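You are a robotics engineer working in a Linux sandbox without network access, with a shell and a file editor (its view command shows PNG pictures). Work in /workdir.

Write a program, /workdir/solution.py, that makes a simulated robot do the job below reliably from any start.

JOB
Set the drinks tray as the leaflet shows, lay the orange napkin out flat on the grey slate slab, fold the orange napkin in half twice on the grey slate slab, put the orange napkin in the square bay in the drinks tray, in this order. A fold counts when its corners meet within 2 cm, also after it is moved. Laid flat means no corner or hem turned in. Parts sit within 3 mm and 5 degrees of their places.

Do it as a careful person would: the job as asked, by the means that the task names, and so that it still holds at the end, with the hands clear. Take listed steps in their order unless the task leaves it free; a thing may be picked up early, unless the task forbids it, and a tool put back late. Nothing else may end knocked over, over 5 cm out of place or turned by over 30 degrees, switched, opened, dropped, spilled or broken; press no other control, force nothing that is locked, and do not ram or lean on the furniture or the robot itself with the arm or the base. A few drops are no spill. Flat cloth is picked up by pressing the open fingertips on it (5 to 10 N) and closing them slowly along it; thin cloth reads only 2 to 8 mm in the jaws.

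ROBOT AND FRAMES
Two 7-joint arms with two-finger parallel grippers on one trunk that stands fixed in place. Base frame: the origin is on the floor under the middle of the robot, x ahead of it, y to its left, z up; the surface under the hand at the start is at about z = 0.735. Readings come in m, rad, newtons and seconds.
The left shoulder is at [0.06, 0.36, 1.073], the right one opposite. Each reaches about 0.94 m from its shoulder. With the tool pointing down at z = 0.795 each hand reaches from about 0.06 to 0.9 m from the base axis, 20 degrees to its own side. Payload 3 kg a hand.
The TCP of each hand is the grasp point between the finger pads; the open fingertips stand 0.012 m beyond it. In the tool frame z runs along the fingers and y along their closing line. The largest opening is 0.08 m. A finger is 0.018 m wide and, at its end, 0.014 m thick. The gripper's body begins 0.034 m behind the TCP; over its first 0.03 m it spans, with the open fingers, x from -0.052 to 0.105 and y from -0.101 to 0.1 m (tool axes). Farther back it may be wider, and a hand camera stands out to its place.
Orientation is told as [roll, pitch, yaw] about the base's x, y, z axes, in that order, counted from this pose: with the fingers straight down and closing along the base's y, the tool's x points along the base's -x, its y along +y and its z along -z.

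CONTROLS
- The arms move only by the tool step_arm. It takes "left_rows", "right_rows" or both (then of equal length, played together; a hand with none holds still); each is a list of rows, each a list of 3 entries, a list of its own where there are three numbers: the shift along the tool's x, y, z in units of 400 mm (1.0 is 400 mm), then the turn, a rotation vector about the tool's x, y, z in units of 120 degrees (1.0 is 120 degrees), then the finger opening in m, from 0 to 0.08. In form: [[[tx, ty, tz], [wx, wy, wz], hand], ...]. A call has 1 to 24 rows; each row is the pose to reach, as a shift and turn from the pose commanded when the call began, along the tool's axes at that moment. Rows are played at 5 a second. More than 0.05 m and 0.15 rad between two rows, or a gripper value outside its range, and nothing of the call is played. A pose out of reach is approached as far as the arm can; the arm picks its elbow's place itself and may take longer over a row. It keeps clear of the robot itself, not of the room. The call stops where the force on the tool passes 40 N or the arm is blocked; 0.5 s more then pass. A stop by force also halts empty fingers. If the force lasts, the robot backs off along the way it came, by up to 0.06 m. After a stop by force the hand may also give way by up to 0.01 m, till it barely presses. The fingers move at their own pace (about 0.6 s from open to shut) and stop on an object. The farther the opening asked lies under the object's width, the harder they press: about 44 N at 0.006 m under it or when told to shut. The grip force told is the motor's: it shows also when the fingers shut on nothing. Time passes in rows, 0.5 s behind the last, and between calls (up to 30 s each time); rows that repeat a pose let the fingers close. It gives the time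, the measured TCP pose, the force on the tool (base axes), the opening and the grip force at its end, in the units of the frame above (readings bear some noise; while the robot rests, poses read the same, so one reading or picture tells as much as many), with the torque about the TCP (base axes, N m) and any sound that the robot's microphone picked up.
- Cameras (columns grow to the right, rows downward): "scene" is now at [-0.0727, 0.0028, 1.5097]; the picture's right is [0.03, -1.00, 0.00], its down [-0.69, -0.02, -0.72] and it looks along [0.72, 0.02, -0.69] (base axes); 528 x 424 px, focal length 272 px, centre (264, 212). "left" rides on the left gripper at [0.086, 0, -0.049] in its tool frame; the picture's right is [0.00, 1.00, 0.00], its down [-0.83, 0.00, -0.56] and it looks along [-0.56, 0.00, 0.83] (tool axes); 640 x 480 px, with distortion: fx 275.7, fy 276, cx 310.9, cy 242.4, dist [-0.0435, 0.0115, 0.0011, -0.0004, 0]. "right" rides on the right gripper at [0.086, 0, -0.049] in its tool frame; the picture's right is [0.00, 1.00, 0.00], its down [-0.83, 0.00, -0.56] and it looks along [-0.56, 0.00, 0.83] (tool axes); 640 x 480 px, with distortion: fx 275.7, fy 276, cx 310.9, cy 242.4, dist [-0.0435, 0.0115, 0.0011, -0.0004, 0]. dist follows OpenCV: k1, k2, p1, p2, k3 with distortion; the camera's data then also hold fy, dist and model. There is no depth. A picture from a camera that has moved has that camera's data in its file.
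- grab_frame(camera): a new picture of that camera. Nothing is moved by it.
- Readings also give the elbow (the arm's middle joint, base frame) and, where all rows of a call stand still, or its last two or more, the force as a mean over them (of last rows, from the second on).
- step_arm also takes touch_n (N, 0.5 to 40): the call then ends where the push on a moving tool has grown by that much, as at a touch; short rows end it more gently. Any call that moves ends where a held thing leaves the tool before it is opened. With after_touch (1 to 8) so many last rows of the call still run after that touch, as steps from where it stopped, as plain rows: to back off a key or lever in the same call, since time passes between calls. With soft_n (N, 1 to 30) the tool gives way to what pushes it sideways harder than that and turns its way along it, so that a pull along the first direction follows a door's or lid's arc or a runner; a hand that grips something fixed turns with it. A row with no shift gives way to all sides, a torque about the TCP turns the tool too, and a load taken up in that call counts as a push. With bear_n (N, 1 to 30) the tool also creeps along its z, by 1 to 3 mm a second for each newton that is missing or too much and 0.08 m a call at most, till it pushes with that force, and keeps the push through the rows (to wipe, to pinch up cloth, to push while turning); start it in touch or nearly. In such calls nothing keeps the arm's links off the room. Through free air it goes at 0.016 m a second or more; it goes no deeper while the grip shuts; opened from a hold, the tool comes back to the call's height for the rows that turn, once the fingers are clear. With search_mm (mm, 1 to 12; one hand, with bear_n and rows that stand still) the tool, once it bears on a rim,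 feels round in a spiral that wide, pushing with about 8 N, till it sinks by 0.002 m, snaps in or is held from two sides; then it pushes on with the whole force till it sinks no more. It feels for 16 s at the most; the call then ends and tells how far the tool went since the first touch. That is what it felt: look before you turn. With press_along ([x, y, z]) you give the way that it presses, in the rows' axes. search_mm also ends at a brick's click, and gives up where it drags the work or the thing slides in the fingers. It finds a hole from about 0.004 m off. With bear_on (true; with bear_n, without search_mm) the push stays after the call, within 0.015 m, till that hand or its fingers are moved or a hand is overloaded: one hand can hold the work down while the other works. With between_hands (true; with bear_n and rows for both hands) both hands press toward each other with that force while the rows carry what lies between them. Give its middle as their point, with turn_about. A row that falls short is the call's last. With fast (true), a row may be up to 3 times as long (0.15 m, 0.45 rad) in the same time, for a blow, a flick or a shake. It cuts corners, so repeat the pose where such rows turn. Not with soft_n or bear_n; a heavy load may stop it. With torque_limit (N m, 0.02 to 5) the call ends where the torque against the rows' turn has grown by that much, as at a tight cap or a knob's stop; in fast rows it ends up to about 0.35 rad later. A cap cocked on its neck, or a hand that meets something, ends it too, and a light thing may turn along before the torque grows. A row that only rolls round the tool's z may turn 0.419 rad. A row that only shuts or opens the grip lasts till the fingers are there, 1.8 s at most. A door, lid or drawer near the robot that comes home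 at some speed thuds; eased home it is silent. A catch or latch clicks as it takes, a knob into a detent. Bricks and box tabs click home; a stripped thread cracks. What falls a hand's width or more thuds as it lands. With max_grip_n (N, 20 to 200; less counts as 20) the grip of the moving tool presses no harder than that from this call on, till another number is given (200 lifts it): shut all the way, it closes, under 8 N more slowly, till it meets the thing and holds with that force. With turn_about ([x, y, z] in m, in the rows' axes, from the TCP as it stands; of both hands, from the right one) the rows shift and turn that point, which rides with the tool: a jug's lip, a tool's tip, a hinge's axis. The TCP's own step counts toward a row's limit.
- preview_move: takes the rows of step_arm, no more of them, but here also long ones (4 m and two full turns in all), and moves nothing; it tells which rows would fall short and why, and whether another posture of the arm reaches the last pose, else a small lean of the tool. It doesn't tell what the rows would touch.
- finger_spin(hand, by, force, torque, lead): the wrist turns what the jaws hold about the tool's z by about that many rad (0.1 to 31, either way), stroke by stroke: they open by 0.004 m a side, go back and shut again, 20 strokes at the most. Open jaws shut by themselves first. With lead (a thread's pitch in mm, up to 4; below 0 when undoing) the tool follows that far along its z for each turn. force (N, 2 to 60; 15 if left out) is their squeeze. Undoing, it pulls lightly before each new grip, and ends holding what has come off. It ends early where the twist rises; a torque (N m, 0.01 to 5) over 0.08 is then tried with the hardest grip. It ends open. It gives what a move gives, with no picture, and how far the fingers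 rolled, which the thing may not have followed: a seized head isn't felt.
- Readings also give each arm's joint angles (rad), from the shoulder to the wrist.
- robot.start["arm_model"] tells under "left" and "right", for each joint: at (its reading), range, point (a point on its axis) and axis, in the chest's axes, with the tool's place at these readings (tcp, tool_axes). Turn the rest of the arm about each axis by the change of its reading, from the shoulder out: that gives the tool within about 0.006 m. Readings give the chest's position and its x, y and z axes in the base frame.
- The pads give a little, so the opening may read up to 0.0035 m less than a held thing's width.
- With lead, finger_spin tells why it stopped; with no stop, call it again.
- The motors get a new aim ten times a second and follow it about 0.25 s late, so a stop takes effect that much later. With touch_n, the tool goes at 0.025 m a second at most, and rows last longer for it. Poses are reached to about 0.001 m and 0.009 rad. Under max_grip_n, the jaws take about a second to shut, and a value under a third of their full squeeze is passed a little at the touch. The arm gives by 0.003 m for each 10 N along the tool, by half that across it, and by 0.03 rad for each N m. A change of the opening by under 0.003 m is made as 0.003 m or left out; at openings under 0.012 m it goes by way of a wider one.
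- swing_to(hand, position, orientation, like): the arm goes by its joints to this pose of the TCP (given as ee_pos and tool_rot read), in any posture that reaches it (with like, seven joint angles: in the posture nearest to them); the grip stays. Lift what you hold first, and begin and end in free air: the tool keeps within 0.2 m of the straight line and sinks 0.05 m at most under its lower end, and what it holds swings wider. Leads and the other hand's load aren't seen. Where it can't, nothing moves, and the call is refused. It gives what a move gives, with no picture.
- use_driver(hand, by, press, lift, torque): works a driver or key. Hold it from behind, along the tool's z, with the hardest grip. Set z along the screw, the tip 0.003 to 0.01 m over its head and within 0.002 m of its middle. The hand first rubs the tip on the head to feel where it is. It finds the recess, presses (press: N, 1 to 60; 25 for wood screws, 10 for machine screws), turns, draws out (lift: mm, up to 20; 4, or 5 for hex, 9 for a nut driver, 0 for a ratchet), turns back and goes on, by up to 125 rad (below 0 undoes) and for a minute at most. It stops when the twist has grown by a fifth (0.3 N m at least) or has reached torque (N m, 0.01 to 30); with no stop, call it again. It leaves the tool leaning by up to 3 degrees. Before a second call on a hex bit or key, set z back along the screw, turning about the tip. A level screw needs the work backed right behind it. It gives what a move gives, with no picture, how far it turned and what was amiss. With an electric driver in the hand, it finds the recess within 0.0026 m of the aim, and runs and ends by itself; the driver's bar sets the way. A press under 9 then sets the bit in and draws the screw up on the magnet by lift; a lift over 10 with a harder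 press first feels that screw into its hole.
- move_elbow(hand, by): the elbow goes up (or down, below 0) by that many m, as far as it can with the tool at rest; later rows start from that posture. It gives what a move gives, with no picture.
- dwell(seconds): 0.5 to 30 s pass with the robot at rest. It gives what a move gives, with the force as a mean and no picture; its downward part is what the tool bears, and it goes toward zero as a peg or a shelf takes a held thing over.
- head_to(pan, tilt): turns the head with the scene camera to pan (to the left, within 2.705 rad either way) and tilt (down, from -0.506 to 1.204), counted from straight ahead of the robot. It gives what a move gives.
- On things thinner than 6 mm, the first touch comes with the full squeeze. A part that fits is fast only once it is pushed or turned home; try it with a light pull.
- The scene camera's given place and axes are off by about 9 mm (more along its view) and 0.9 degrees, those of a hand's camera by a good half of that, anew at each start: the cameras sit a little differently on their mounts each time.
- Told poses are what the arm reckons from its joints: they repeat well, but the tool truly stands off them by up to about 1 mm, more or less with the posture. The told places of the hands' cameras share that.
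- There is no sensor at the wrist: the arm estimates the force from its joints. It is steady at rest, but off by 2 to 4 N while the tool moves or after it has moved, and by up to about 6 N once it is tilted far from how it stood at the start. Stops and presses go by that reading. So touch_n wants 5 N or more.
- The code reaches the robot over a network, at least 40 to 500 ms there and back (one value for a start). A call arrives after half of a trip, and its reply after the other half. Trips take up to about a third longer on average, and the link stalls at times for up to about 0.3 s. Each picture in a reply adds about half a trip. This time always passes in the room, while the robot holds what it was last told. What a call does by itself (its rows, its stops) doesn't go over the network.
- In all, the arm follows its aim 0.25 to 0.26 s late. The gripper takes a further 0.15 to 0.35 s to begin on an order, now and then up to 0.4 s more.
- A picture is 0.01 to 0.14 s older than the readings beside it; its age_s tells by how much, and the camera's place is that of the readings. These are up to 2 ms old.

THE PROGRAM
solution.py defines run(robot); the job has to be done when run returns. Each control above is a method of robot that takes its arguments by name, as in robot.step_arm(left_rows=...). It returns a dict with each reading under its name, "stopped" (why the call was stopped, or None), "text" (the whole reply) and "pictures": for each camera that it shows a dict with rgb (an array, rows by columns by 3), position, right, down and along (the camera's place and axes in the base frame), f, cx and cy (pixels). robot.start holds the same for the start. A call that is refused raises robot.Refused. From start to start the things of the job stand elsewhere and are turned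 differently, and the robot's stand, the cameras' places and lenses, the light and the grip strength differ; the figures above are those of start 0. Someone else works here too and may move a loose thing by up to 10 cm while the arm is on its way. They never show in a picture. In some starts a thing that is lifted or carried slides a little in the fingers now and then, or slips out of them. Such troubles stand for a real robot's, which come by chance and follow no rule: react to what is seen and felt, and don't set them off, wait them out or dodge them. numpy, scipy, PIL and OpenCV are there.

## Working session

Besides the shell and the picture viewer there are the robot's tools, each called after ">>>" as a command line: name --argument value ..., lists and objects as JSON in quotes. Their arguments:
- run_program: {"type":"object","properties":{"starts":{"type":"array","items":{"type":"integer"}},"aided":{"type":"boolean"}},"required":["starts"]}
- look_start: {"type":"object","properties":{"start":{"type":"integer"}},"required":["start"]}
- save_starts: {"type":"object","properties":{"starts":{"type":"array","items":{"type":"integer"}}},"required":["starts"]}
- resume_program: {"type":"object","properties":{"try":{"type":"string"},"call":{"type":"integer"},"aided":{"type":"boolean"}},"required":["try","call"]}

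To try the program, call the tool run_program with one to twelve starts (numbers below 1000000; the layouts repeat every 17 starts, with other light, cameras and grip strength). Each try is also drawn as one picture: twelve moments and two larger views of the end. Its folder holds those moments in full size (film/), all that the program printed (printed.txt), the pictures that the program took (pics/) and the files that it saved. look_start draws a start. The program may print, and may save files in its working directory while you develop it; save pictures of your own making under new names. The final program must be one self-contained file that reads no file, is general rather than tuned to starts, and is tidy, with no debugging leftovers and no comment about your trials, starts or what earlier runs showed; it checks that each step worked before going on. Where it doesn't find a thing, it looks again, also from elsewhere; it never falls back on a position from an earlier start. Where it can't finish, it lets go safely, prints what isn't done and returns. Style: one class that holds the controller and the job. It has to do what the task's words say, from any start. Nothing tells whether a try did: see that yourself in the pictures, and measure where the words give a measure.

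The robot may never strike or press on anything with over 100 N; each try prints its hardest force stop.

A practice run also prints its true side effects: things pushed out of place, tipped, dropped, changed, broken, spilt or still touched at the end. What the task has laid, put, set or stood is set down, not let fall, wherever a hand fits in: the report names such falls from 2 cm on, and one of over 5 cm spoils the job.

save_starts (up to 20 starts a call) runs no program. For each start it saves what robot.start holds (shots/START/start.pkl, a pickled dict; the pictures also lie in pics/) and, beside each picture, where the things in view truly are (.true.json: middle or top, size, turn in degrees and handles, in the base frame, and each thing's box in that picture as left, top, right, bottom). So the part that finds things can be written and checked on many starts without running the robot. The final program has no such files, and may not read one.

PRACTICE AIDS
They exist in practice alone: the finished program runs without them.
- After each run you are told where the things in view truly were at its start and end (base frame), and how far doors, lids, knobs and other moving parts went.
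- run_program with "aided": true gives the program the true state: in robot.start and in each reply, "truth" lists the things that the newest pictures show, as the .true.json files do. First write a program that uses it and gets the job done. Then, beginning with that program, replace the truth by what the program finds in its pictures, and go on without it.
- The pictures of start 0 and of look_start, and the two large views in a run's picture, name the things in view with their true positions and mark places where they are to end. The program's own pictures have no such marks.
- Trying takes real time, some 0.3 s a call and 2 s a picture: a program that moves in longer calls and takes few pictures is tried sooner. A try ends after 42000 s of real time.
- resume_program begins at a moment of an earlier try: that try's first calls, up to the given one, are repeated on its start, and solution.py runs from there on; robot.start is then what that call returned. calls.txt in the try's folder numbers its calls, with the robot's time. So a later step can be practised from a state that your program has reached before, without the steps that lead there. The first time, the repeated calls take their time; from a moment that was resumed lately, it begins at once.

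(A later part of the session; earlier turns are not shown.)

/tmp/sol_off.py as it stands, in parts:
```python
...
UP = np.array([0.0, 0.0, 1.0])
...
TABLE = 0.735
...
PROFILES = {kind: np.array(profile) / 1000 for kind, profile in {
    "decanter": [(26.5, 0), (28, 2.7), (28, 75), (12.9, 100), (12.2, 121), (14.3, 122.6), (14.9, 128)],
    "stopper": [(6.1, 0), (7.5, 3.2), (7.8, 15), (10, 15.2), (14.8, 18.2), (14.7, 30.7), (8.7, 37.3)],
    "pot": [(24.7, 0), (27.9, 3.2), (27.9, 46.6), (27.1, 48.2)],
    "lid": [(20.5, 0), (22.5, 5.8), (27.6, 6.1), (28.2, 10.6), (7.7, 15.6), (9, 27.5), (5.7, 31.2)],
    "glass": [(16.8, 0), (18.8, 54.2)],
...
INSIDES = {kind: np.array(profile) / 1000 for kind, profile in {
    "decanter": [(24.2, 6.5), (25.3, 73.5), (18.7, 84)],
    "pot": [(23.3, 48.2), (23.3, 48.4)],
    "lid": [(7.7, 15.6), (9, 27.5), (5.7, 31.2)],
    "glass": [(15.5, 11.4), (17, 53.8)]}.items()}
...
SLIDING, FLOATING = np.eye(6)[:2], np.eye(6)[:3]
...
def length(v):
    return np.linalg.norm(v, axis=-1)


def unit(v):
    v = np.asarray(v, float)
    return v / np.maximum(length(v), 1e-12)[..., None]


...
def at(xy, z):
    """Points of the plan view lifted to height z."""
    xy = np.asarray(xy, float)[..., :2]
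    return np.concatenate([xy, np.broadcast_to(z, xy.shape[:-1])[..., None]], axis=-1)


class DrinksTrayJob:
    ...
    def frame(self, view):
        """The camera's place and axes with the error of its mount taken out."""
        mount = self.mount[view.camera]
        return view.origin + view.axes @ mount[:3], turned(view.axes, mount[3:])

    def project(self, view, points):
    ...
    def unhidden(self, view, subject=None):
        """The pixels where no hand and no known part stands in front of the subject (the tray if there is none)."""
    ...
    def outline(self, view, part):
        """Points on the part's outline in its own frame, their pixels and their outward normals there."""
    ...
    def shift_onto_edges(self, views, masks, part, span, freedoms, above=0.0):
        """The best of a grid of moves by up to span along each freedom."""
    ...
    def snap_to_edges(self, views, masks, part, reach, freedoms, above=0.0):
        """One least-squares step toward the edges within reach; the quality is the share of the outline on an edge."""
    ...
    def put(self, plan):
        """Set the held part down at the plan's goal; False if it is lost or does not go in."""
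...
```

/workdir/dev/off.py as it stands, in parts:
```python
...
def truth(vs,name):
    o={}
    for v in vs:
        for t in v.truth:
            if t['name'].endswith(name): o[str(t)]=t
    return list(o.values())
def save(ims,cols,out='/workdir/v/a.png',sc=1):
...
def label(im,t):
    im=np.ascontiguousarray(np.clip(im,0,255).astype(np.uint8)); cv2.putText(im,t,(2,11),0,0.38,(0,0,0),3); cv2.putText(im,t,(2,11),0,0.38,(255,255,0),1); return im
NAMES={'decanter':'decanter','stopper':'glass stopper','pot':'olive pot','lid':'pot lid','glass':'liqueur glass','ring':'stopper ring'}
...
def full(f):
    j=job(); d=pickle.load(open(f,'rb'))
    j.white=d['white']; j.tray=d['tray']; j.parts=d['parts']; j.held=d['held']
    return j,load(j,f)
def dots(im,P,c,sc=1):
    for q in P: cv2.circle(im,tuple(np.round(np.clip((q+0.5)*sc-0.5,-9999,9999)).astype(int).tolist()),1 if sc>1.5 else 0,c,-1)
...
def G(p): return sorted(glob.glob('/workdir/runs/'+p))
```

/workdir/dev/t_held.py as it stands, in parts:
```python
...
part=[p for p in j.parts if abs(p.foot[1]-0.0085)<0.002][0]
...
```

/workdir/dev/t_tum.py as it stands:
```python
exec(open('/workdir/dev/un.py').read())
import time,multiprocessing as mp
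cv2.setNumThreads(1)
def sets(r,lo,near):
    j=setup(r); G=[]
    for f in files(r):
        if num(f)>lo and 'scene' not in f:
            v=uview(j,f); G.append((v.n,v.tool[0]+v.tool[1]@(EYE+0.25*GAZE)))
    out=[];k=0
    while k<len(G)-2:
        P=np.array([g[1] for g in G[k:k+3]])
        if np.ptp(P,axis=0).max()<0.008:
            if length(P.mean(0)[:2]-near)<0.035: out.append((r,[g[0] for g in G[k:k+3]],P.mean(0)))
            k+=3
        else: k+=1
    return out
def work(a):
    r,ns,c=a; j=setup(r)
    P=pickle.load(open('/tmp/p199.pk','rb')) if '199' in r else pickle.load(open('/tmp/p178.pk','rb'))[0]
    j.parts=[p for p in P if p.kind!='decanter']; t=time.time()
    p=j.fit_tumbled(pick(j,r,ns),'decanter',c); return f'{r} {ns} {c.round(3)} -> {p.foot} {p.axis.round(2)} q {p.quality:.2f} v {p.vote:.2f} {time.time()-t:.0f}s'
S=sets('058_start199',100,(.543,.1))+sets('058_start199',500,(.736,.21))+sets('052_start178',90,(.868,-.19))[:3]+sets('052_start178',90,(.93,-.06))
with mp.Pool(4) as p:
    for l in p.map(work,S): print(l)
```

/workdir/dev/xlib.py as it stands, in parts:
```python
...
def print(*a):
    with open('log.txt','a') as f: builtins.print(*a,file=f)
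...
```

View /workdir/v/a.png

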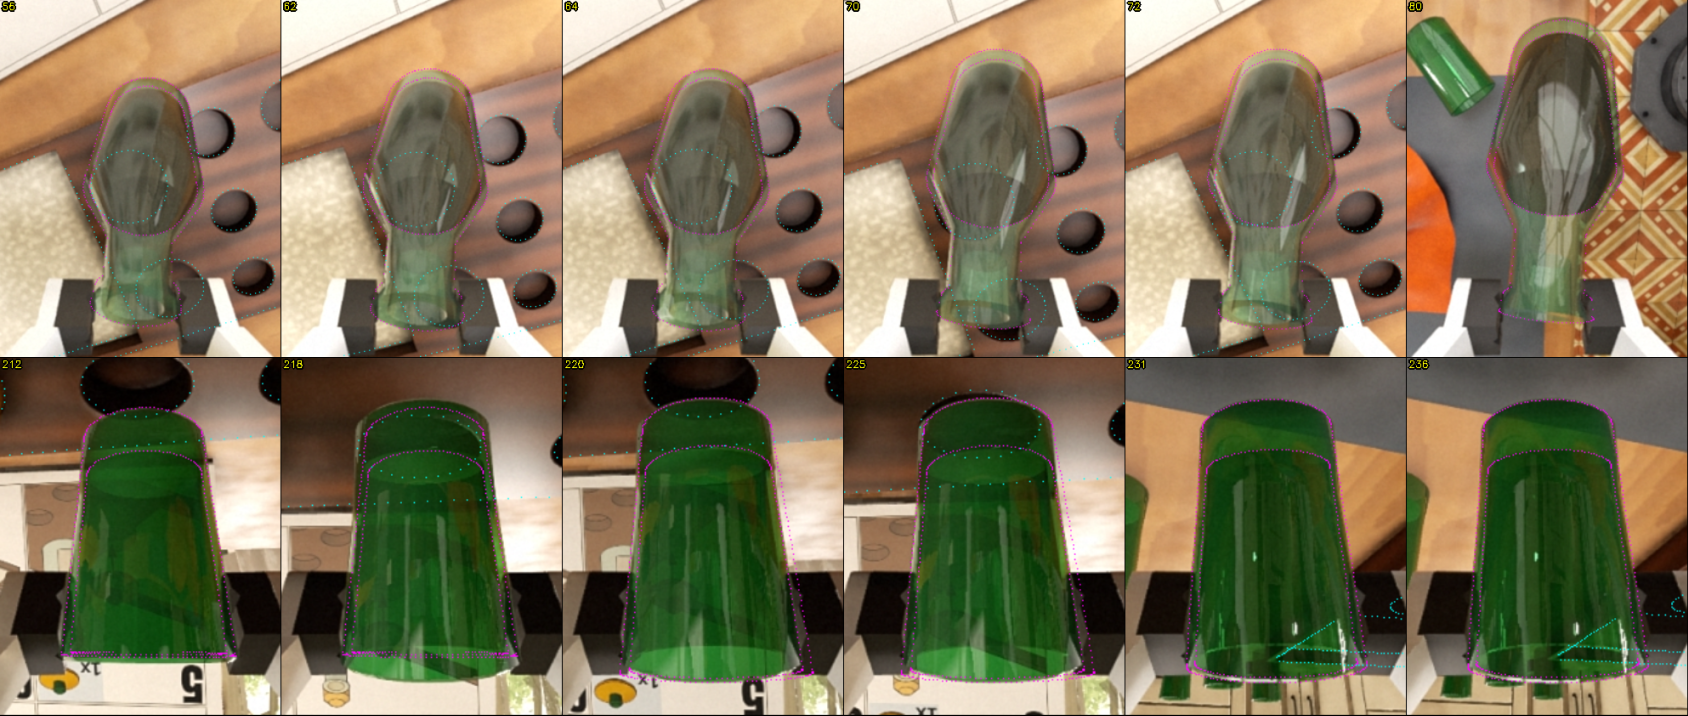

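```bash
cd /workdir; ls runs/058_start200 runs/050_start154; cat dev/xlib.py | cut -c1-260; sed -n 1,40p runs/050_start154/log.txt | cut -c1-160
```

```text
runs/050_start154:
001sv.pkl
002sv.pkl
003sv.pkl
004sv.pkl
005sv.pkl
006sv.pkl
007sv.pkl
008sv.pkl
009sv.pkl
010sv.pkl
011sv.pkl
012sv.pkl
013sv.pkl
014sv.pkl
015sv.pkl
016tdecanter.pkl
017tdecanter.pkl
018tdecanter.pkl
019pdecanter.pkl
020pdecanter.pkl
021tstopper.pkl
022tstopper.pkl
023tstopper.pkl
024pstopper.pkl
025pstopper.pkl
026pstopper.pkl
027tpot.pkl
028tpot.pkl
029tpot.pkl
030ppot.pkl
031ppot.pkl
032tlid.pkl
033tlid.pkl
034tlid.pkl
035plid.pkl
036plid.pkl
037tglass.pkl
038tglass.pkl
039tglass.pkl
040pglass.pkl
041pglass.pkl
042tglass.pkl
043tglass.pkl
044tglass.pkl
045pglass.pkl
046pglass.pkl
047tglass.pkl
048tglass.pkl
049tglass.pkl
050pglass.pkl
051pglass.pkl
052tglass.pkl
053tglass.pkl
054tglass.pkl
055pglass.pkl
056pglass.pkl
057tglass.pkl
058tglass.pkl
059tglass.pkl
060sv.pkl
061sv.pkl
062sv.pkl
063sv.pkl
064sv.pkl
065sv.pkl
066sv.pkl
067sv.pkl
068sv.pkl
069sv.pkl
070sv.pkl
071tglass.pkl
072tglass.pkl
073tglass.pkl
074pglass.pkl
075pglass.pkl
076tglass.pkl
077tglass.pkl
078tglass.pkl
079pglass.pkl
080pglass.pkl
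081sv.pkl
082sv.pkl
083sv.pkl
084sv.pkl
085sv.pkl
086sv.pkl
087sv.pkl
088sv.pkl
089sv.pkl
090sv.pkl
091sv.pkl
092sv.pkl
093top.pkl
094mid.pkl
095low.pkl
096mid.pkl
097low.pkl
098hang.pkl
099mid.pkl
100top.pkl
101top.pkl
102top.pkl
103top.pkl
104top.pkl
105top.pkl
106top.pkl
107top.pkl
108study.pkl
109mid.pkl
110mid.pkl
111study.pkl
112top.pkl
113top.pkl
114top.pkl
115top.pkl
116study.pkl
117mid.pkl
118mid.pkl
119study.pkl
120top.pkl
121findbay.pkl
122top.pkl
123top.pkl
124study.pkl
125study.pkl
126study.pkl
127study.pkl
128study.pkl
129study.pkl
130study.pkl
131findbay.pkl
132bay.pkl
calls.txt
film.png
log.txt
printed.txt
solution.py
state.pk

runs/058_start200:
calls.txt
film
film.png
pics
printed.txt
solution.py
state.pk

import pickle, time, builtins
def print(*a):
    with open('log.txt','a') as f: builtins.print(*a,file=f)
np.set_printoptions(precision=4,suppress=True,linewidth=200)
class X(DrinksTrayJob):
    t0=time.time(); n=0
    def log(s,m,h='left'):
        print(m,s.state['time_s'],round(time.time()-s.t0,1),s.state[h+'_ee_pos'],s.state[h+'_tool_rot'],s.state[h+'_ft_force'],s.state[h+'_width'],s.state[h+'_grasp_force'],(s.state['stopped'] or '')[:70],[l for l in s.state['text'].split('\n') if 'reach' in l
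    def snap(s,c,name=''):
        rep=s.robot.grab_frame(camera=c)
        s.n+=1
        pickle.dump(dict(mount=s.mount,white=s.white,tray=s.tray,parts=s.parts,held=s.held,pic=rep['pictures'][c],cam=c,truth=rep.get('truth'),st={k:v for k,v in s.state.items() if k not in('pictures',)}),open(f'{s.n:03d}{name}.pkl','wb'))
        if 'truth' in rep: s.state['truth']=rep['truth']
        return rep
    def nap(s):
        return [t for t in s.state['truth'] if 'napkin' in t['name']][0]
    def corners(s): return np.array(s.nap()['own_corners'])
    def yawto(s,h,p,yaw,pitch=0,opening=None,step=0.04):
        p0,R=s.pose(h); e=Rotation.from_matrix(R@FINGERS_DOWN).as_euler('xyz')
        mid=lambda q: bearing(q-s.shoulder[h])-SIDE[h]*0.785
        p=np.array(p,float)
        y0=mid(p0)+wrap(e[2]-mid(p0)); y1=mid(p)+wrap(yaw-mid(p))
        return s.through(h,[(p0+(p-p0)*k,attitude(y0+(y1-y0)*k,e[1]+(pitch-e[1])*k,e[0]*(1-k))) for k in (1/3,2/3,1)],opening,step)
    def xpinch(s,h,xy,yaw,pitch=0,w=0.04,force=7,z0=0.765):
        s.yawto(h,at(xy,0.82),yaw,pitch,w); s.move(h,at(xy,z0))
        s.move(h,at(xy,0.735),step=0.005,touch_n=6); s.log('touch',h)
        s.fingers(h,[w,w]+list(np.arange(w-0.005,0.004,-0.005))+[0,0],bear_n=force)
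        s.fingers(h,[0]); s.log('pinch',h)
    def play(s,paths,**o):
        r=super().play(paths,**o); s.left_to_go={h:np.round((s.pose(h)[0]-p[-1][0])*1e3,1) for h,p in paths.items()}
        if r or 'search_mm' in o or 'reach' in s.state['text'] or 'other arm' in s.state['text'] or 'sound' in s.state['text']:
            for h in paths: s.log(f'  !{h} {s.left_to_go[h]}',h)
        return r
    tag=''
    def look(s,c):
        return s.view_of(c,s.snap(c,s.tag)['pictures'][c])
    NAMES={'decanter':'decanter','stopper':'glass stopper','pot':'olive pot','lid':'pot lid','glass':'liqueur glass','ring':'stopper ring'}
    def err(s,p):
        T=[t for t in s.state.get('truth') or [] if t['name'].endswith(s.NAMES[p.kind])]
        if not T: return None
        c=p.foot+p.axis*PROFILES[p.kind][-1,1]/2
        return np.round(min((c-t['centre'] for t in T),key=length)*1e3,1)
    def survey(s):
        s.tag='sv'; super().survey(); print('SURVEY',s.state['time_s'],s.tray,' '.join(f"{p.kind[:3]}({p.foot[0]:.2f},{p.foot[1]:.2f}){getattr(p,'vote',0)*getattr(p,'quality',0):.2f}" for p in s.parts))
    def plan_step(s,c,g):
        p=super().plan_step(c,g); print('PLAN',g.kind,p.hand,f'cost {p.cost:.1f}',np.round(np.degrees([p.pitch,p.take,p.put])),p.part.foot,p.goal.foot,'' if p.goal is g else f'RELAY {p.goal.axis}',s.state['time_s']); return p
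    def take(s,p):
        s.tag='t'+p.part.kind; r=super().take(p); s.log(f' take {r}',p.hand); return r
    def put(s,p):
        s.tag='p'+p.part.kind; r=super().put(p); s.log(f' put {r} {s.err(p.goal)}',p.hand); return r
    def fit_part(s,views,part,*a,**k):
        r=super().fit_part(views,part,*a,**k)
        if s.tag!='sv': print('   fit',s.n,r.kind,np.round((r.foot-part.foot)*1e3,1),np.round(np.degrees(r.axis-part.axis),1),f'q {r.quality:.2f} err',s.err(r))
        return r
    def fit_tray(s,*a,**k):
        t=s.tray; r=super().fit_tray(*a,**k); print('   tray',s.n,np.round((s.tray-t)*1e3,1),np.round(r,2)); return r
    def fit_tumbled(s,v,k,c):
        t=time.time(); r=super().fit_tumbled(v,k,c); T=[t for t in s.state.get('truth') or [] if t['name'].endswith(s.NAMES[k])]
        T=min(T,key=lambda t:length(t['centre']-c),default={})
        print('TUMBLED',s.n,k,c,r.axis,f'q {r.quality:.2f} v {r.vote:.2f}',s.err(r),'tilt',round(np.degrees(np.arccos(r.axis[2]))),T.get('tilt'),round(time.time()-t)); return r
    def sits_well(s,v,p):
        r=super().sits_well(v,p)
        if (len(v)<3 and (not r or len(v)==2)) or (len(v)>2 and r!=any(q.kind==p.kind and q.seat==p.seat for q in s.parts) and p.kind!='pot'): print('SITS',s.n,p.kind,r,s.err(p))
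        return r
    def check_held(s,v,*a):
        h=s.held[v.camera]; super().check_held(v,*a)
        if s.held[v.camera] is not h: print('SLID',s.n,h.kind,(s.held[v.camera].foot-h.foot)*1e3,s.err(s.carried(v.camera)))
   tray 7 [-1.  -8.3 51.6] [0.85 0.79 0.9  0.92 0.97 0.96 0.85]
   tray 7 [ 3.  -4.3 16.8] [0.85 0.79 0.89 0.92 0.97 0.96 0.86]
   tray 7 [-0.5 -4.4 18.6] [0.62 0.6  0.36 0.33 0.46 0.39 0.23]
   tray 7 [ 0.  -0.1  0.6] [0.93 0.91 0.96 1.   0.99 0.98 0.88]
   tray 15 [-0.5  0.4  0.4] [0.79 0.89 0.94 0.92 0.91 0.93 0.95 0.99]
   tray 15 [ 6.5  4.1 17.7] [0.8  0.89 0.94 0.92 0.91 0.93 0.95 0.99]
   tray 15 [ 3.1  4.1 17.3] [0.31 0.38 0.33 0.86 0.3  0.61 0.78 1.  ]
   tray 15 [ 0.   0.  -0.1] [0.91 0.95 0.98 0.98 0.97 0.96 0.97 0.99]
SURVEY 67.4 [ 0.7826 -0.0579 -1.5532] pot(0.56,-0.06)0.95 lid(0.66,-0.32)0.62 gla(0.81,-0.31)0.79 gla(0.57,-0.32)0.74 gla(0.59,0.11)0.70 gla(0.56,-0.23)0.69 gla
PLAN decanter right cost 2.5 [  48. -180.  172.] [ 0.9729 -0.3296  0.735 ] [ 0.8292 -0.0931  0.744 ]  67.4
   fit 16 decanter [-1.  -0.6  0. ] [0. 0. 0.] q 0.66 err [-1.1 -0.3 -0. ]
   fit 17 decanter [-0.2 -0.1  0. ] [0. 0. 0.] q 0.60 err [-1.2 -0.3 -0. ]
   fit 18 decanter [-0.2  0.6  0. ] [0. 0. 0.] q 0.62 err [-1.3  0.3 -0. ]
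 take True 81.7 84.8 [0.9687, -0.3297, 0.8491] [-0.004, 0.827, 3.14] [-0.1, 0.7, 3.9] 0.0259 24.5  []
   fit 19 decanter [-0.  -0.2 -0. ] [ 0. -0.  0.] q 0.69 err [-2.2  0.5 -0.6]
   fit 19 decanter [ 1.6 -0.2 -1.6] [-1.1  0.1 -0. ] q 0.70 err [-1.7  0.6 -2.3]
   fit 19 decanter [ 3.5 -0.4 -3.9] [-2.4  0.3 -0. ] q 0.61 err [-1.3  0.6 -4.6]
   fit 19 decanter [ 0.8 -0.1 -0.7] [-0.6  0.1  0. ] q 0.71 err [-1.9  0.7 -1.3]
   tray 19 [-0.8 -0.5  0.6] [0.94]
  !right [-0.2 -0.3  5. ] 91.6 98.9 [0.8251, -0.0934, 0.8571] [-0.01, 0.827, 3.002] [1.9, 2.4, -2.5] 0.0256 22.9 stopped in row 8 (right hand): the force on the
 put True [-1.6  0.4  1. ] 94.1 101.3 [0.8249, -0.0931, 0.8972] [-0.01, 0.827, 3.002] [1.0, 1.4, 1.3] 0.0356 0.0  []
   fit 20 decanter [ 0.5 -0.2  0. ] [0. 0. 0.] q 0.66 err [-1.1  0.2  1. ]
PLAN stopper right cost 2.5 [  10.  -82. -180.] [ 0.8335 -0.3703  0.735 ] [ 0.8284 -0.0936  0.857 ]  94.1
   fit 21 stopper [ 0.4 -0.9  0. ] [0. 0. 0.] q 0.95 err [-0.1 -0.3 -0.4]
   fit 22 stopper [ 0.  -0.6  0. ] [0. 0. 0.] q 0.75 err [-0.1 -0.8 -0.4]
   fit 23 stopper [-0.1 -1.5  0. ] [0. 0. 0.] q 0.56 err [-0.2 -2.  -1.4]
 take True 110.9 118.4 [0.8337, -0.3712, 0.7672] [-0.007, 0.174, -1.435] [-0.3, 1.8, 2.7] 0.0281 23.4  []
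   fit 24 stopper [-0.   0.6  0. ] [-0. -0.  0.] q 0.25 err [-0.7  0.4 -1. ]
   fit 24 stopper [-0.6 -0.   2.2] [-0.2 -0.  -0. ] q 0.91 err [-1.4 -0.3  1.1]
   fit 24 stopper [-0.7 -0.   2.1] [-0.3 -0.  -0. ] q 0.91 err [-1.5 -0.3  1. ]
   fit 24 stopper [-0.7 -0.   2. ] [-0.3 -0.  -0. ] q 0.87 err [-1.5 -0.3  1. ]
SLID 24 stopper [-0.3083  0.     -2.1506] [-1.5 -0.3  1. ]
   tray 24 [ 0.8  0.4 -0.2] [0.96]
  !right [0.3 0.1 8. ] 125.6 140.4 [0.8309, -0.0932, 0.8891] [-0.009, 0.169, -3.14] [-1.0, 0.9, 1.0] 0.0281 23.2 stopped in row 9 (right hand): the force on the
  !right [ 1.5  2.5 -1.7] 142.7 174.1 [0.8324, -0.0907, 0.8874] [-0.005, 0.173, -3.138] [-0.2, 0.6, 8.0] 0.0281 23.2  []
   fit 25 stopper [ 0.  -0.3 -0. ] [0. 0. 0.] q 0.61 err [-1.   0.1  0.9]
   fit 25 stopper [-3.3 -0.  -0.5] [ 6.7  0.  -0.4] q 0.90 err [-2.1  0.4  0.3]
   fit 25 stopper [ 0.3  0.  -1.2] [-2.5 -0.  -0.1] q 0.70 err [-1.5  0.4 -0.3]
   fit 25 stopper [-1.6 -0.  -1. ] [ 2.  0. -0.] q 0.70 err [-1.9  0.4 -0.1]
SLID 25 stopper [-3.3624 -0.     -0.0705] [-2.1  0.4  0.3]
```

```bash
cd /workdir; cat > dev/t_grip.py <<'E'
import glob,re,numpy as np,collections
R=collections.defaultdict(list); P=collections.defaultdict(list)
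def vec(s): return np.array([float(x) for x in s.split()])
for f in sorted(glob.glob('/workdir/runs/0[45]*/log.txt')):
    L=open(f).read().split('\nPLAN ')[1:]
    for b in L:
        h=b.split('\n')[0]; m=re.match(r'(\w+) (\w+) cost (\S+) \[(.*?)\]',h); kind=m[1]; pitch,take,put=vec(m[4])
        F=re.findall(r'fit \d+ \w+ \[(.*?)\] \[.*?\] q (\S+) err \[(.*?)\]',b.split(' take ')[0])
        if len(F)<3 or ' take True' not in b or abs(pitch)>55: continue
        a=-np.array([np.cos(np.radians(take)),np.sin(np.radians(take))])
        e0=(vec(F[0][2])-vec(F[0][0]))[:2]@a; e1=vec(F[0][2])[:2]@a; e2=vec(F[1][2])[:2]@a; e3=vec(F[2][2])[:2]@a
        body=b.split(' put ')[0]; searches=len(re.findall(r'!\w+ .*\[\]\n',body))
        n=len(re.findall(r'   tray ',body.split(' take ')[1]))
        key=(kind,'<-15' if pitch<-15 else '<0' if pitch<0 else '<20' if pitch<20 else '>20'); R[key].append((e0,e1,e2,e3,n>1))
for k in sorted(R):
    a=np.array(R[k]); print(k,len(a),'mean',a[:,:4].mean(0).round(1),'rms',np.sqrt((a[:,:4]**2).mean(0)).round(1),'2nd try',int(a[:,4].sum()))
E
python3 dev/t_grip.py
```

```text
('decanter', '<0') 1 mean [-1.6 -1.8 -2.5 -1.8] rms [1.6 1.8 2.5 1.8] 2nd try 0
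('decanter', '<20') 16 mean [ 0.2 -0.4 -0.7 -0.8] rms [0.9 0.9 1.2 1.3] 2nd try 0
('decanter', '>20') 7 mean [ 1.   0.2  0.  -0.4] rms [1.4 0.8 0.7 0.6] 2nd try 0
('glass', '<-15') 15 mean [-0.  -1.8 -2.5 -2.8] rms [0.9 2.1 2.7 3. ] 2nd try 0
('glass', '<0') 67 mean [ 0.1 -1.1 -1.8 -2.1] rms [0.8 1.4 2.  2.3] 2nd try 0
('glass', '<20') 57 mean [-0.1 -0.7 -1.3 -1.3] rms [0.7 1.1 1.6 1.7] 2nd try 1
('glass', '>20') 10 mean [-0.  -0.4 -0.5 -0.8] rms [0.7 0.8 0.9 1.4] 2nd try 0
('lid', '<0') 15 mean [ 0.2 -0.4 -0.9 -0.9] rms [0.8 0.9 1.2 1.1] 2nd try 0
('lid', '<20') 11 mean [-0.1 -0.3 -0.4 -0.6] rms [1.1 1.1 1.2 1.2] 2nd try 0
('lid', '>20') 3 mean [ 0.1 -0.3 -0.1  0. ] rms [1.5 1.2 1.2 1.1] 2nd try 0
('pot', '<0') 17 mean [-0.2 -0.2 -0.4 -0.4] rms [0.9 0.7 0.8 0.9] 2nd try 0
('pot', '<20') 9 mean [-0.5 -0.3 -0.2 -0.4] rms [0.9 0.7 0.7 0.8] 2nd try 0
('pot', '>20') 3 mean [1.8 1.3 1.3 1. ] rms [2.1 1.4 1.4 1.1] 2nd try 0
('stopper', '<20') 21 mean [ 0.1 -0.6 -1.  -1.2] rms [0.7 1.  1.4 1.6] 2nd try 0
('stopper', '>20') 3 mean [ 0.1 -0.4 -0.4 -0.4] rms [0.8 0.9 0.7 1. ] 2nd try 0
```

```bash
cd /workdir; cat > dev/t_grip2.py <<'E'
import glob,re,numpy as np,collections
R=collections.defaultdict(list)
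def vec(s): return np.array([float(x) for x in s.replace(',',' ').split()])
for f in sorted(glob.glob('/workdir/runs/0[45]*/log.txt')):
    L=open(f).read().split('\nPLAN ')[1:]
    for b in L:
        h=b.split('\n')[0]; m=re.match(r'(\w+) (\w+) cost (\S+) \[(.*?)\]',h); kind=m[1]; pitch,take,put=vec(m[4])
        if ' take True' not in b or ' put True' not in b or abs(pitch)>55 or 'RELAY' in h: continue
        a=-np.array([np.cos(np.radians(put)),np.sin(np.radians(put))]); c=np.array([-a[1],a[0]])
        body=b.split(' take True')[1].split(' put True')[0]
        S=[l for l in body.split('\n') if l.startswith('  !')]
        T=[k for k,l in enumerate(S) if 'the force on the' in l or 'touch' in l]
        tr=re.findall(r'   tray \d+ \[(.*?)\]',body); tr=vec(tr[0])[:2]@a if tr else np.nan
        g=[vec(re.search(r'\[(.*?)\]',l)[1]) for l in S]
        searched=[x for x,l in zip(g,S) if 'stopped in' not in l]
        key=(kind,'<-15' if pitch<-15 else '<0' if pitch<0 else '<20' if pitch<20 else '>20')
        R[key].append((len(searched)>0, searched[0][:2]@a if searched else np.nan, searched[0][:2]@c if searched else np.nan, g[0][2] if g else np.nan, tr,'SLID' in body))
import warnings; warnings.simplefilter('ignore')
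for k in sorted(R):
    a=np.array(R[k],float); print(k,len(a),'searched',int(a[:,0].sum()),'found at',np.nanmean(a[:,1:3],0).round(1),np.nanstd(a[:,1:3],0).round(1),'touch z',np.nanpercentile(a[:,3],[10,50,90]).round(0),'tray corr',np.nanmean(a[:,4]).round(1),'slid',int(a[:,5].sum()))
E
python3 dev/t_grip2.py; grep -h -A14 "PLAN glass.*\[ *-2[0-9]" runs/050_start15[4-6]/log.txt | grep -v "^--" | cut -c1-170 | head -32
```

```text
('decanter', '<0') 1 searched 0 found at [nan nan] [nan nan] touch z [5. 5. 5.] tray corr 0.3 slid 0
('decanter', '<20') 16 searched 0 found at [nan nan] [nan nan] touch z [5. 5. 5.] tray corr 0.2 slid 1
('decanter', '>20') 7 searched 0 found at [nan nan] [nan nan] touch z [5. 5. 5.] tray corr 0.1 slid 0
('glass', '<-15') 15 searched 0 found at [nan nan] [nan nan] touch z [5. 5. 7.] tray corr -0.7 slid 3
('glass', '<0') 62 searched 2 found at [-1.6 -1.5] [0.  0.6] touch z [5. 5. 7.] tray corr 0.0 slid 9
('glass', '<20') 56 searched 3 found at [0.6 0.5] [0.7 1.6] touch z [5. 5. 7.] tray corr -0.0 slid 14
('glass', '>20') 10 searched 0 found at [nan nan] [nan nan] touch z [5. 5. 6.] tray corr -0.1 slid 2
('lid', '<0') 11 searched 0 found at [nan nan] [nan nan] touch z [4. 4. 4.] tray corr 0.0 slid 2
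('lid', '<20') 10 searched 0 found at [nan nan] [nan nan] touch z [4. 4. 5.] tray corr -0.0 slid 1
('lid', '>20') 3 searched 0 found at [nan nan] [nan nan] touch z [4. 5. 5.] tray corr -0.1 slid 1
('pot', '<0') 16 searched 0 found at [nan nan] [nan nan] touch z [5. 5. 6.] tray corr 0.1 slid 4
('pot', '<20') 5 searched 0 found at [nan nan] [nan nan] touch z [5. 5. 6.] tray corr 0.2 slid 2
('pot', '>20') 3 searched 0 found at [nan nan] [nan nan] touch z [ 5.  6. 11.] tray corr 1.1 slid 2
('stopper', '<20') 21 searched 18 found at [-0.7 -0.7] [1.6 1.7] touch z [ 6.  9. 12.] tray corr 0.0 slid 10
('stopper', '>20') 3 searched 2 found at [-0.6 -0.2] [0.9 1.1] touch z [ 6. 10. 12.] tray corr 0.1 slid 1
PLAN glass right cost 2.2 [-20.  53.  60.] [ 0.6523 -0.308   0.735 ] [ 0.867  -0.1454  0.744 ]  193.5
   fit 37 glass [0.7 1.5 0. ] [0. 0. 0.] q 0.86 err [1.  0.5 0.1]
   fit 38 glass [0.7 0.5 0. ] [0. 0. 0.] q 0.72 err [1.7 1.  0.1]
   fit 39 glass [1.  0.3 0. ] [0. 0. 0.] q 0.63 err [1.4 0.9 0.1]
 take True 209.2 258.9 [0.6533, -0.3068, 0.7841] [-0.002, -0.351, 0.918] [-0.7, -0.9, 0.0] 0.0368 42.2  []
   fit 40 glass [-0.1  0.  -0. ] [-0.  0.  0.] q 0.49 err [0.9 1.  0.5]
   fit 40 glass [-0.9 -1.6  1.3] [ 0.6  1.  -0. ] q 0.67 err [ 0.4 -0.1  1.8]
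   fit 40 glass [-1.3 -2.2  1.5] [ 1.   1.7 -0. ] q 0.70 err [ 0.2 -0.4  2. ]
   fit 40 glass [-1.2 -2.   1.5] [ 1.   1.7 -0. ] q 0.66 err [ 0.3 -0.3  1.9]
SLID 40 glass [ 1.8142 -0.     -2.2979] [ 0.2 -0.4  2. ]
   tray 40 [-0.5 -0.3 -2.4] [0.83]
  !right [0.6 0.2 6.9] 220.4 274.1 [0.8667, -0.1451, 0.7925] [-0.002, -0.386, 1.049] [0.8, -1.2, 0.3] 0.0368 41.8 stopped in row 8 (right hand): the force on the tool cha
 put True [-0.7 -1.9  1.1] 222.9 276.3 [0.8659, -0.1455, 0.832] [-0.002, -0.386, 1.049] [-2.9, 1.9, -1.4] 0.0448 0.0  []
   fit 41 glass [1.2 1.7 0. ] [0. 0. 0.] q 0.60 err [ 0.6 -0.1  1.1]
PLAN glass right cost 1.7 [ 15. 135. 135.] [0.6369 0.1073 0.735 ] [ 0.8697 -0.2018  0.744 ]  222.9
```

```bash
cd /workdir
cat > dev/t_glass.py <<'E'
exec(open('/workdir/dev/off.py').read())
cv2.setNumThreads(1)
D=[]
for f in G('050_*/*tglass.pkl'):
    j,v=full(f); P,A=v.tool
    T=min(truth([v],NAMES['glass']),key=lambda t:length(np.array(t['centre'])[:2]-P[:2]),default=None)
    if T is None or length(np.array(T['centre'])[:2]-P[:2])>0.015 or abs(T['centre'][2]-0.762)>0.0011 or v.gap<0.045: continue
    j.parts=[p for p in j.parts if length(p.foot[:2]-P[:2])>0.02]
    p=j.part('glass',at(T['centre'],TABLE)); eye=j.frame(v)[0]
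    v.d=None; D.append((j,v,p,unit((eye-p.foot)[:2]),np.degrees(np.arctan2(eye[2]-TABLE,length((eye-p.foot)[:2]))),[j.unhidden(v,p)]))
print(len(D))
def test(prof,ins,name=''):
    PROFILES['glass']=np.array(prof)/1e3; INSIDES['glass']=np.array(ins)/1e3; R=[]
    for j,v,p,a,el,m in D:
        q=j.shift_onto_edges([v],m,p,0.004,SLIDING)
        for k in range(3): q=j.snap_to_edges([v],m,q,2,SLIDING)
        R.append((el,1e3*(q.foot-p.foot)[:2]@a,q.quality))
    R=np.array(R); print(prof,ins,' | '.join(f'{s.sum()} {R[s,1].mean():.1f}±{R[s,1].std():.1f} q{R[s,2].mean():.2f}' for s in (R[:,0]<42,(R[:,0]>=42)&(R[:,0]<55),R[:,0]>=55)),flush=True)
if __name__=='__main__':
    I=[(15.5, 11.4), (17, 53.8)]
    test([(16.8, 0), (18.8, 54.2)],I)
    test([(15.5,0),(16.8, 1.3), (18.8, 54.2)],I)
    test([(16.3, 0), (18.8, 54.2)],I)
    test([(16.3, 0), (18.4, 54.2)],[(15.1, 11.4), (16.6, 53.8)])
    test([(16.8, 0), (18.8, 54.2)],[(15.5, 12.4), (17, 53.8)])
E
OMP_NUM_THREADS=1 python3 dev/t_glass.py 2>&1 | cut -c1-250
```

```text
150
[(16.8, 0), (18.8, 54.2)] [(15.5, 11.4), (17, 53.8)] 14 -2.2±1.2 q0.68 | 79 -1.2±1.0 q0.78 | 57 -0.6±0.9 q0.83
[(15.5, 0), (16.8, 1.3), (18.8, 54.2)] [(15.5, 11.4), (17, 53.8)] 14 -1.2±1.4 q0.63 | 79 -0.7±1.0 q0.77 | 57 -0.3±0.8 q0.81
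[(16.3, 0), (18.8, 54.2)] [(15.5, 11.4), (17, 53.8)] 14 -1.8±1.3 q0.63 | 79 -0.9±1.0 q0.74 | 57 -0.3±0.9 q0.80
[(16.3, 0), (18.4, 54.2)] [(15.1, 11.4), (16.6, 53.8)] 14 -1.6±1.2 q0.58 | 79 -1.1±1.0 q0.68 | 57 -0.6±0.8 q0.74
[(16.8, 0), (18.8, 54.2)] [(15.5, 12.4), (17, 53.8)] 14 -2.1±1.3 q0.61 | 79 -1.1±1.0 q0.76 | 57 -0.6±0.8 q0.84
```

```bash
cd /workdir; cat > /tmp/g2.py <<'E'
__name__='x'; exec(open('/workdir/dev/t_glass.py').read())
ims=[]
for j,v,p,a,el,m in sorted(D,key=lambda d:d[4])[0:14:3]+sorted(D,key=lambda d:d[4])[60:61]:
    q=j.shift_onto_edges([v],m,p,0.004,SLIDING)
    for k in range(3): q=j.snap_to_edges([v],m,q,2,SLIDING)
    c=j.project(v,p.foot[None]+0.004*UP)[0].astype(int); S=4
    im=cv2.resize(v.raw,None,fx=S,fy=S,interpolation=cv2.INTER_CUBIC)
    dots(im,j.outline(v,p)[1][::2],(255,255,0),S); dots(im,j.outline(v,q)[1][::2],(255,0,255),S)
    ims.append(label(im[(c[1]-45)*S:(c[1]+45)*S,(c[0]-62)*S:(c[0]+62)*S],f'{el:.0f} {1e3*(q.foot-p.foot)[:2]@a:.1f}'))
save(ims,3)
E
OMP_NUM_THREADS=1 python3 /tmp/g2.py
```

```text
150
```

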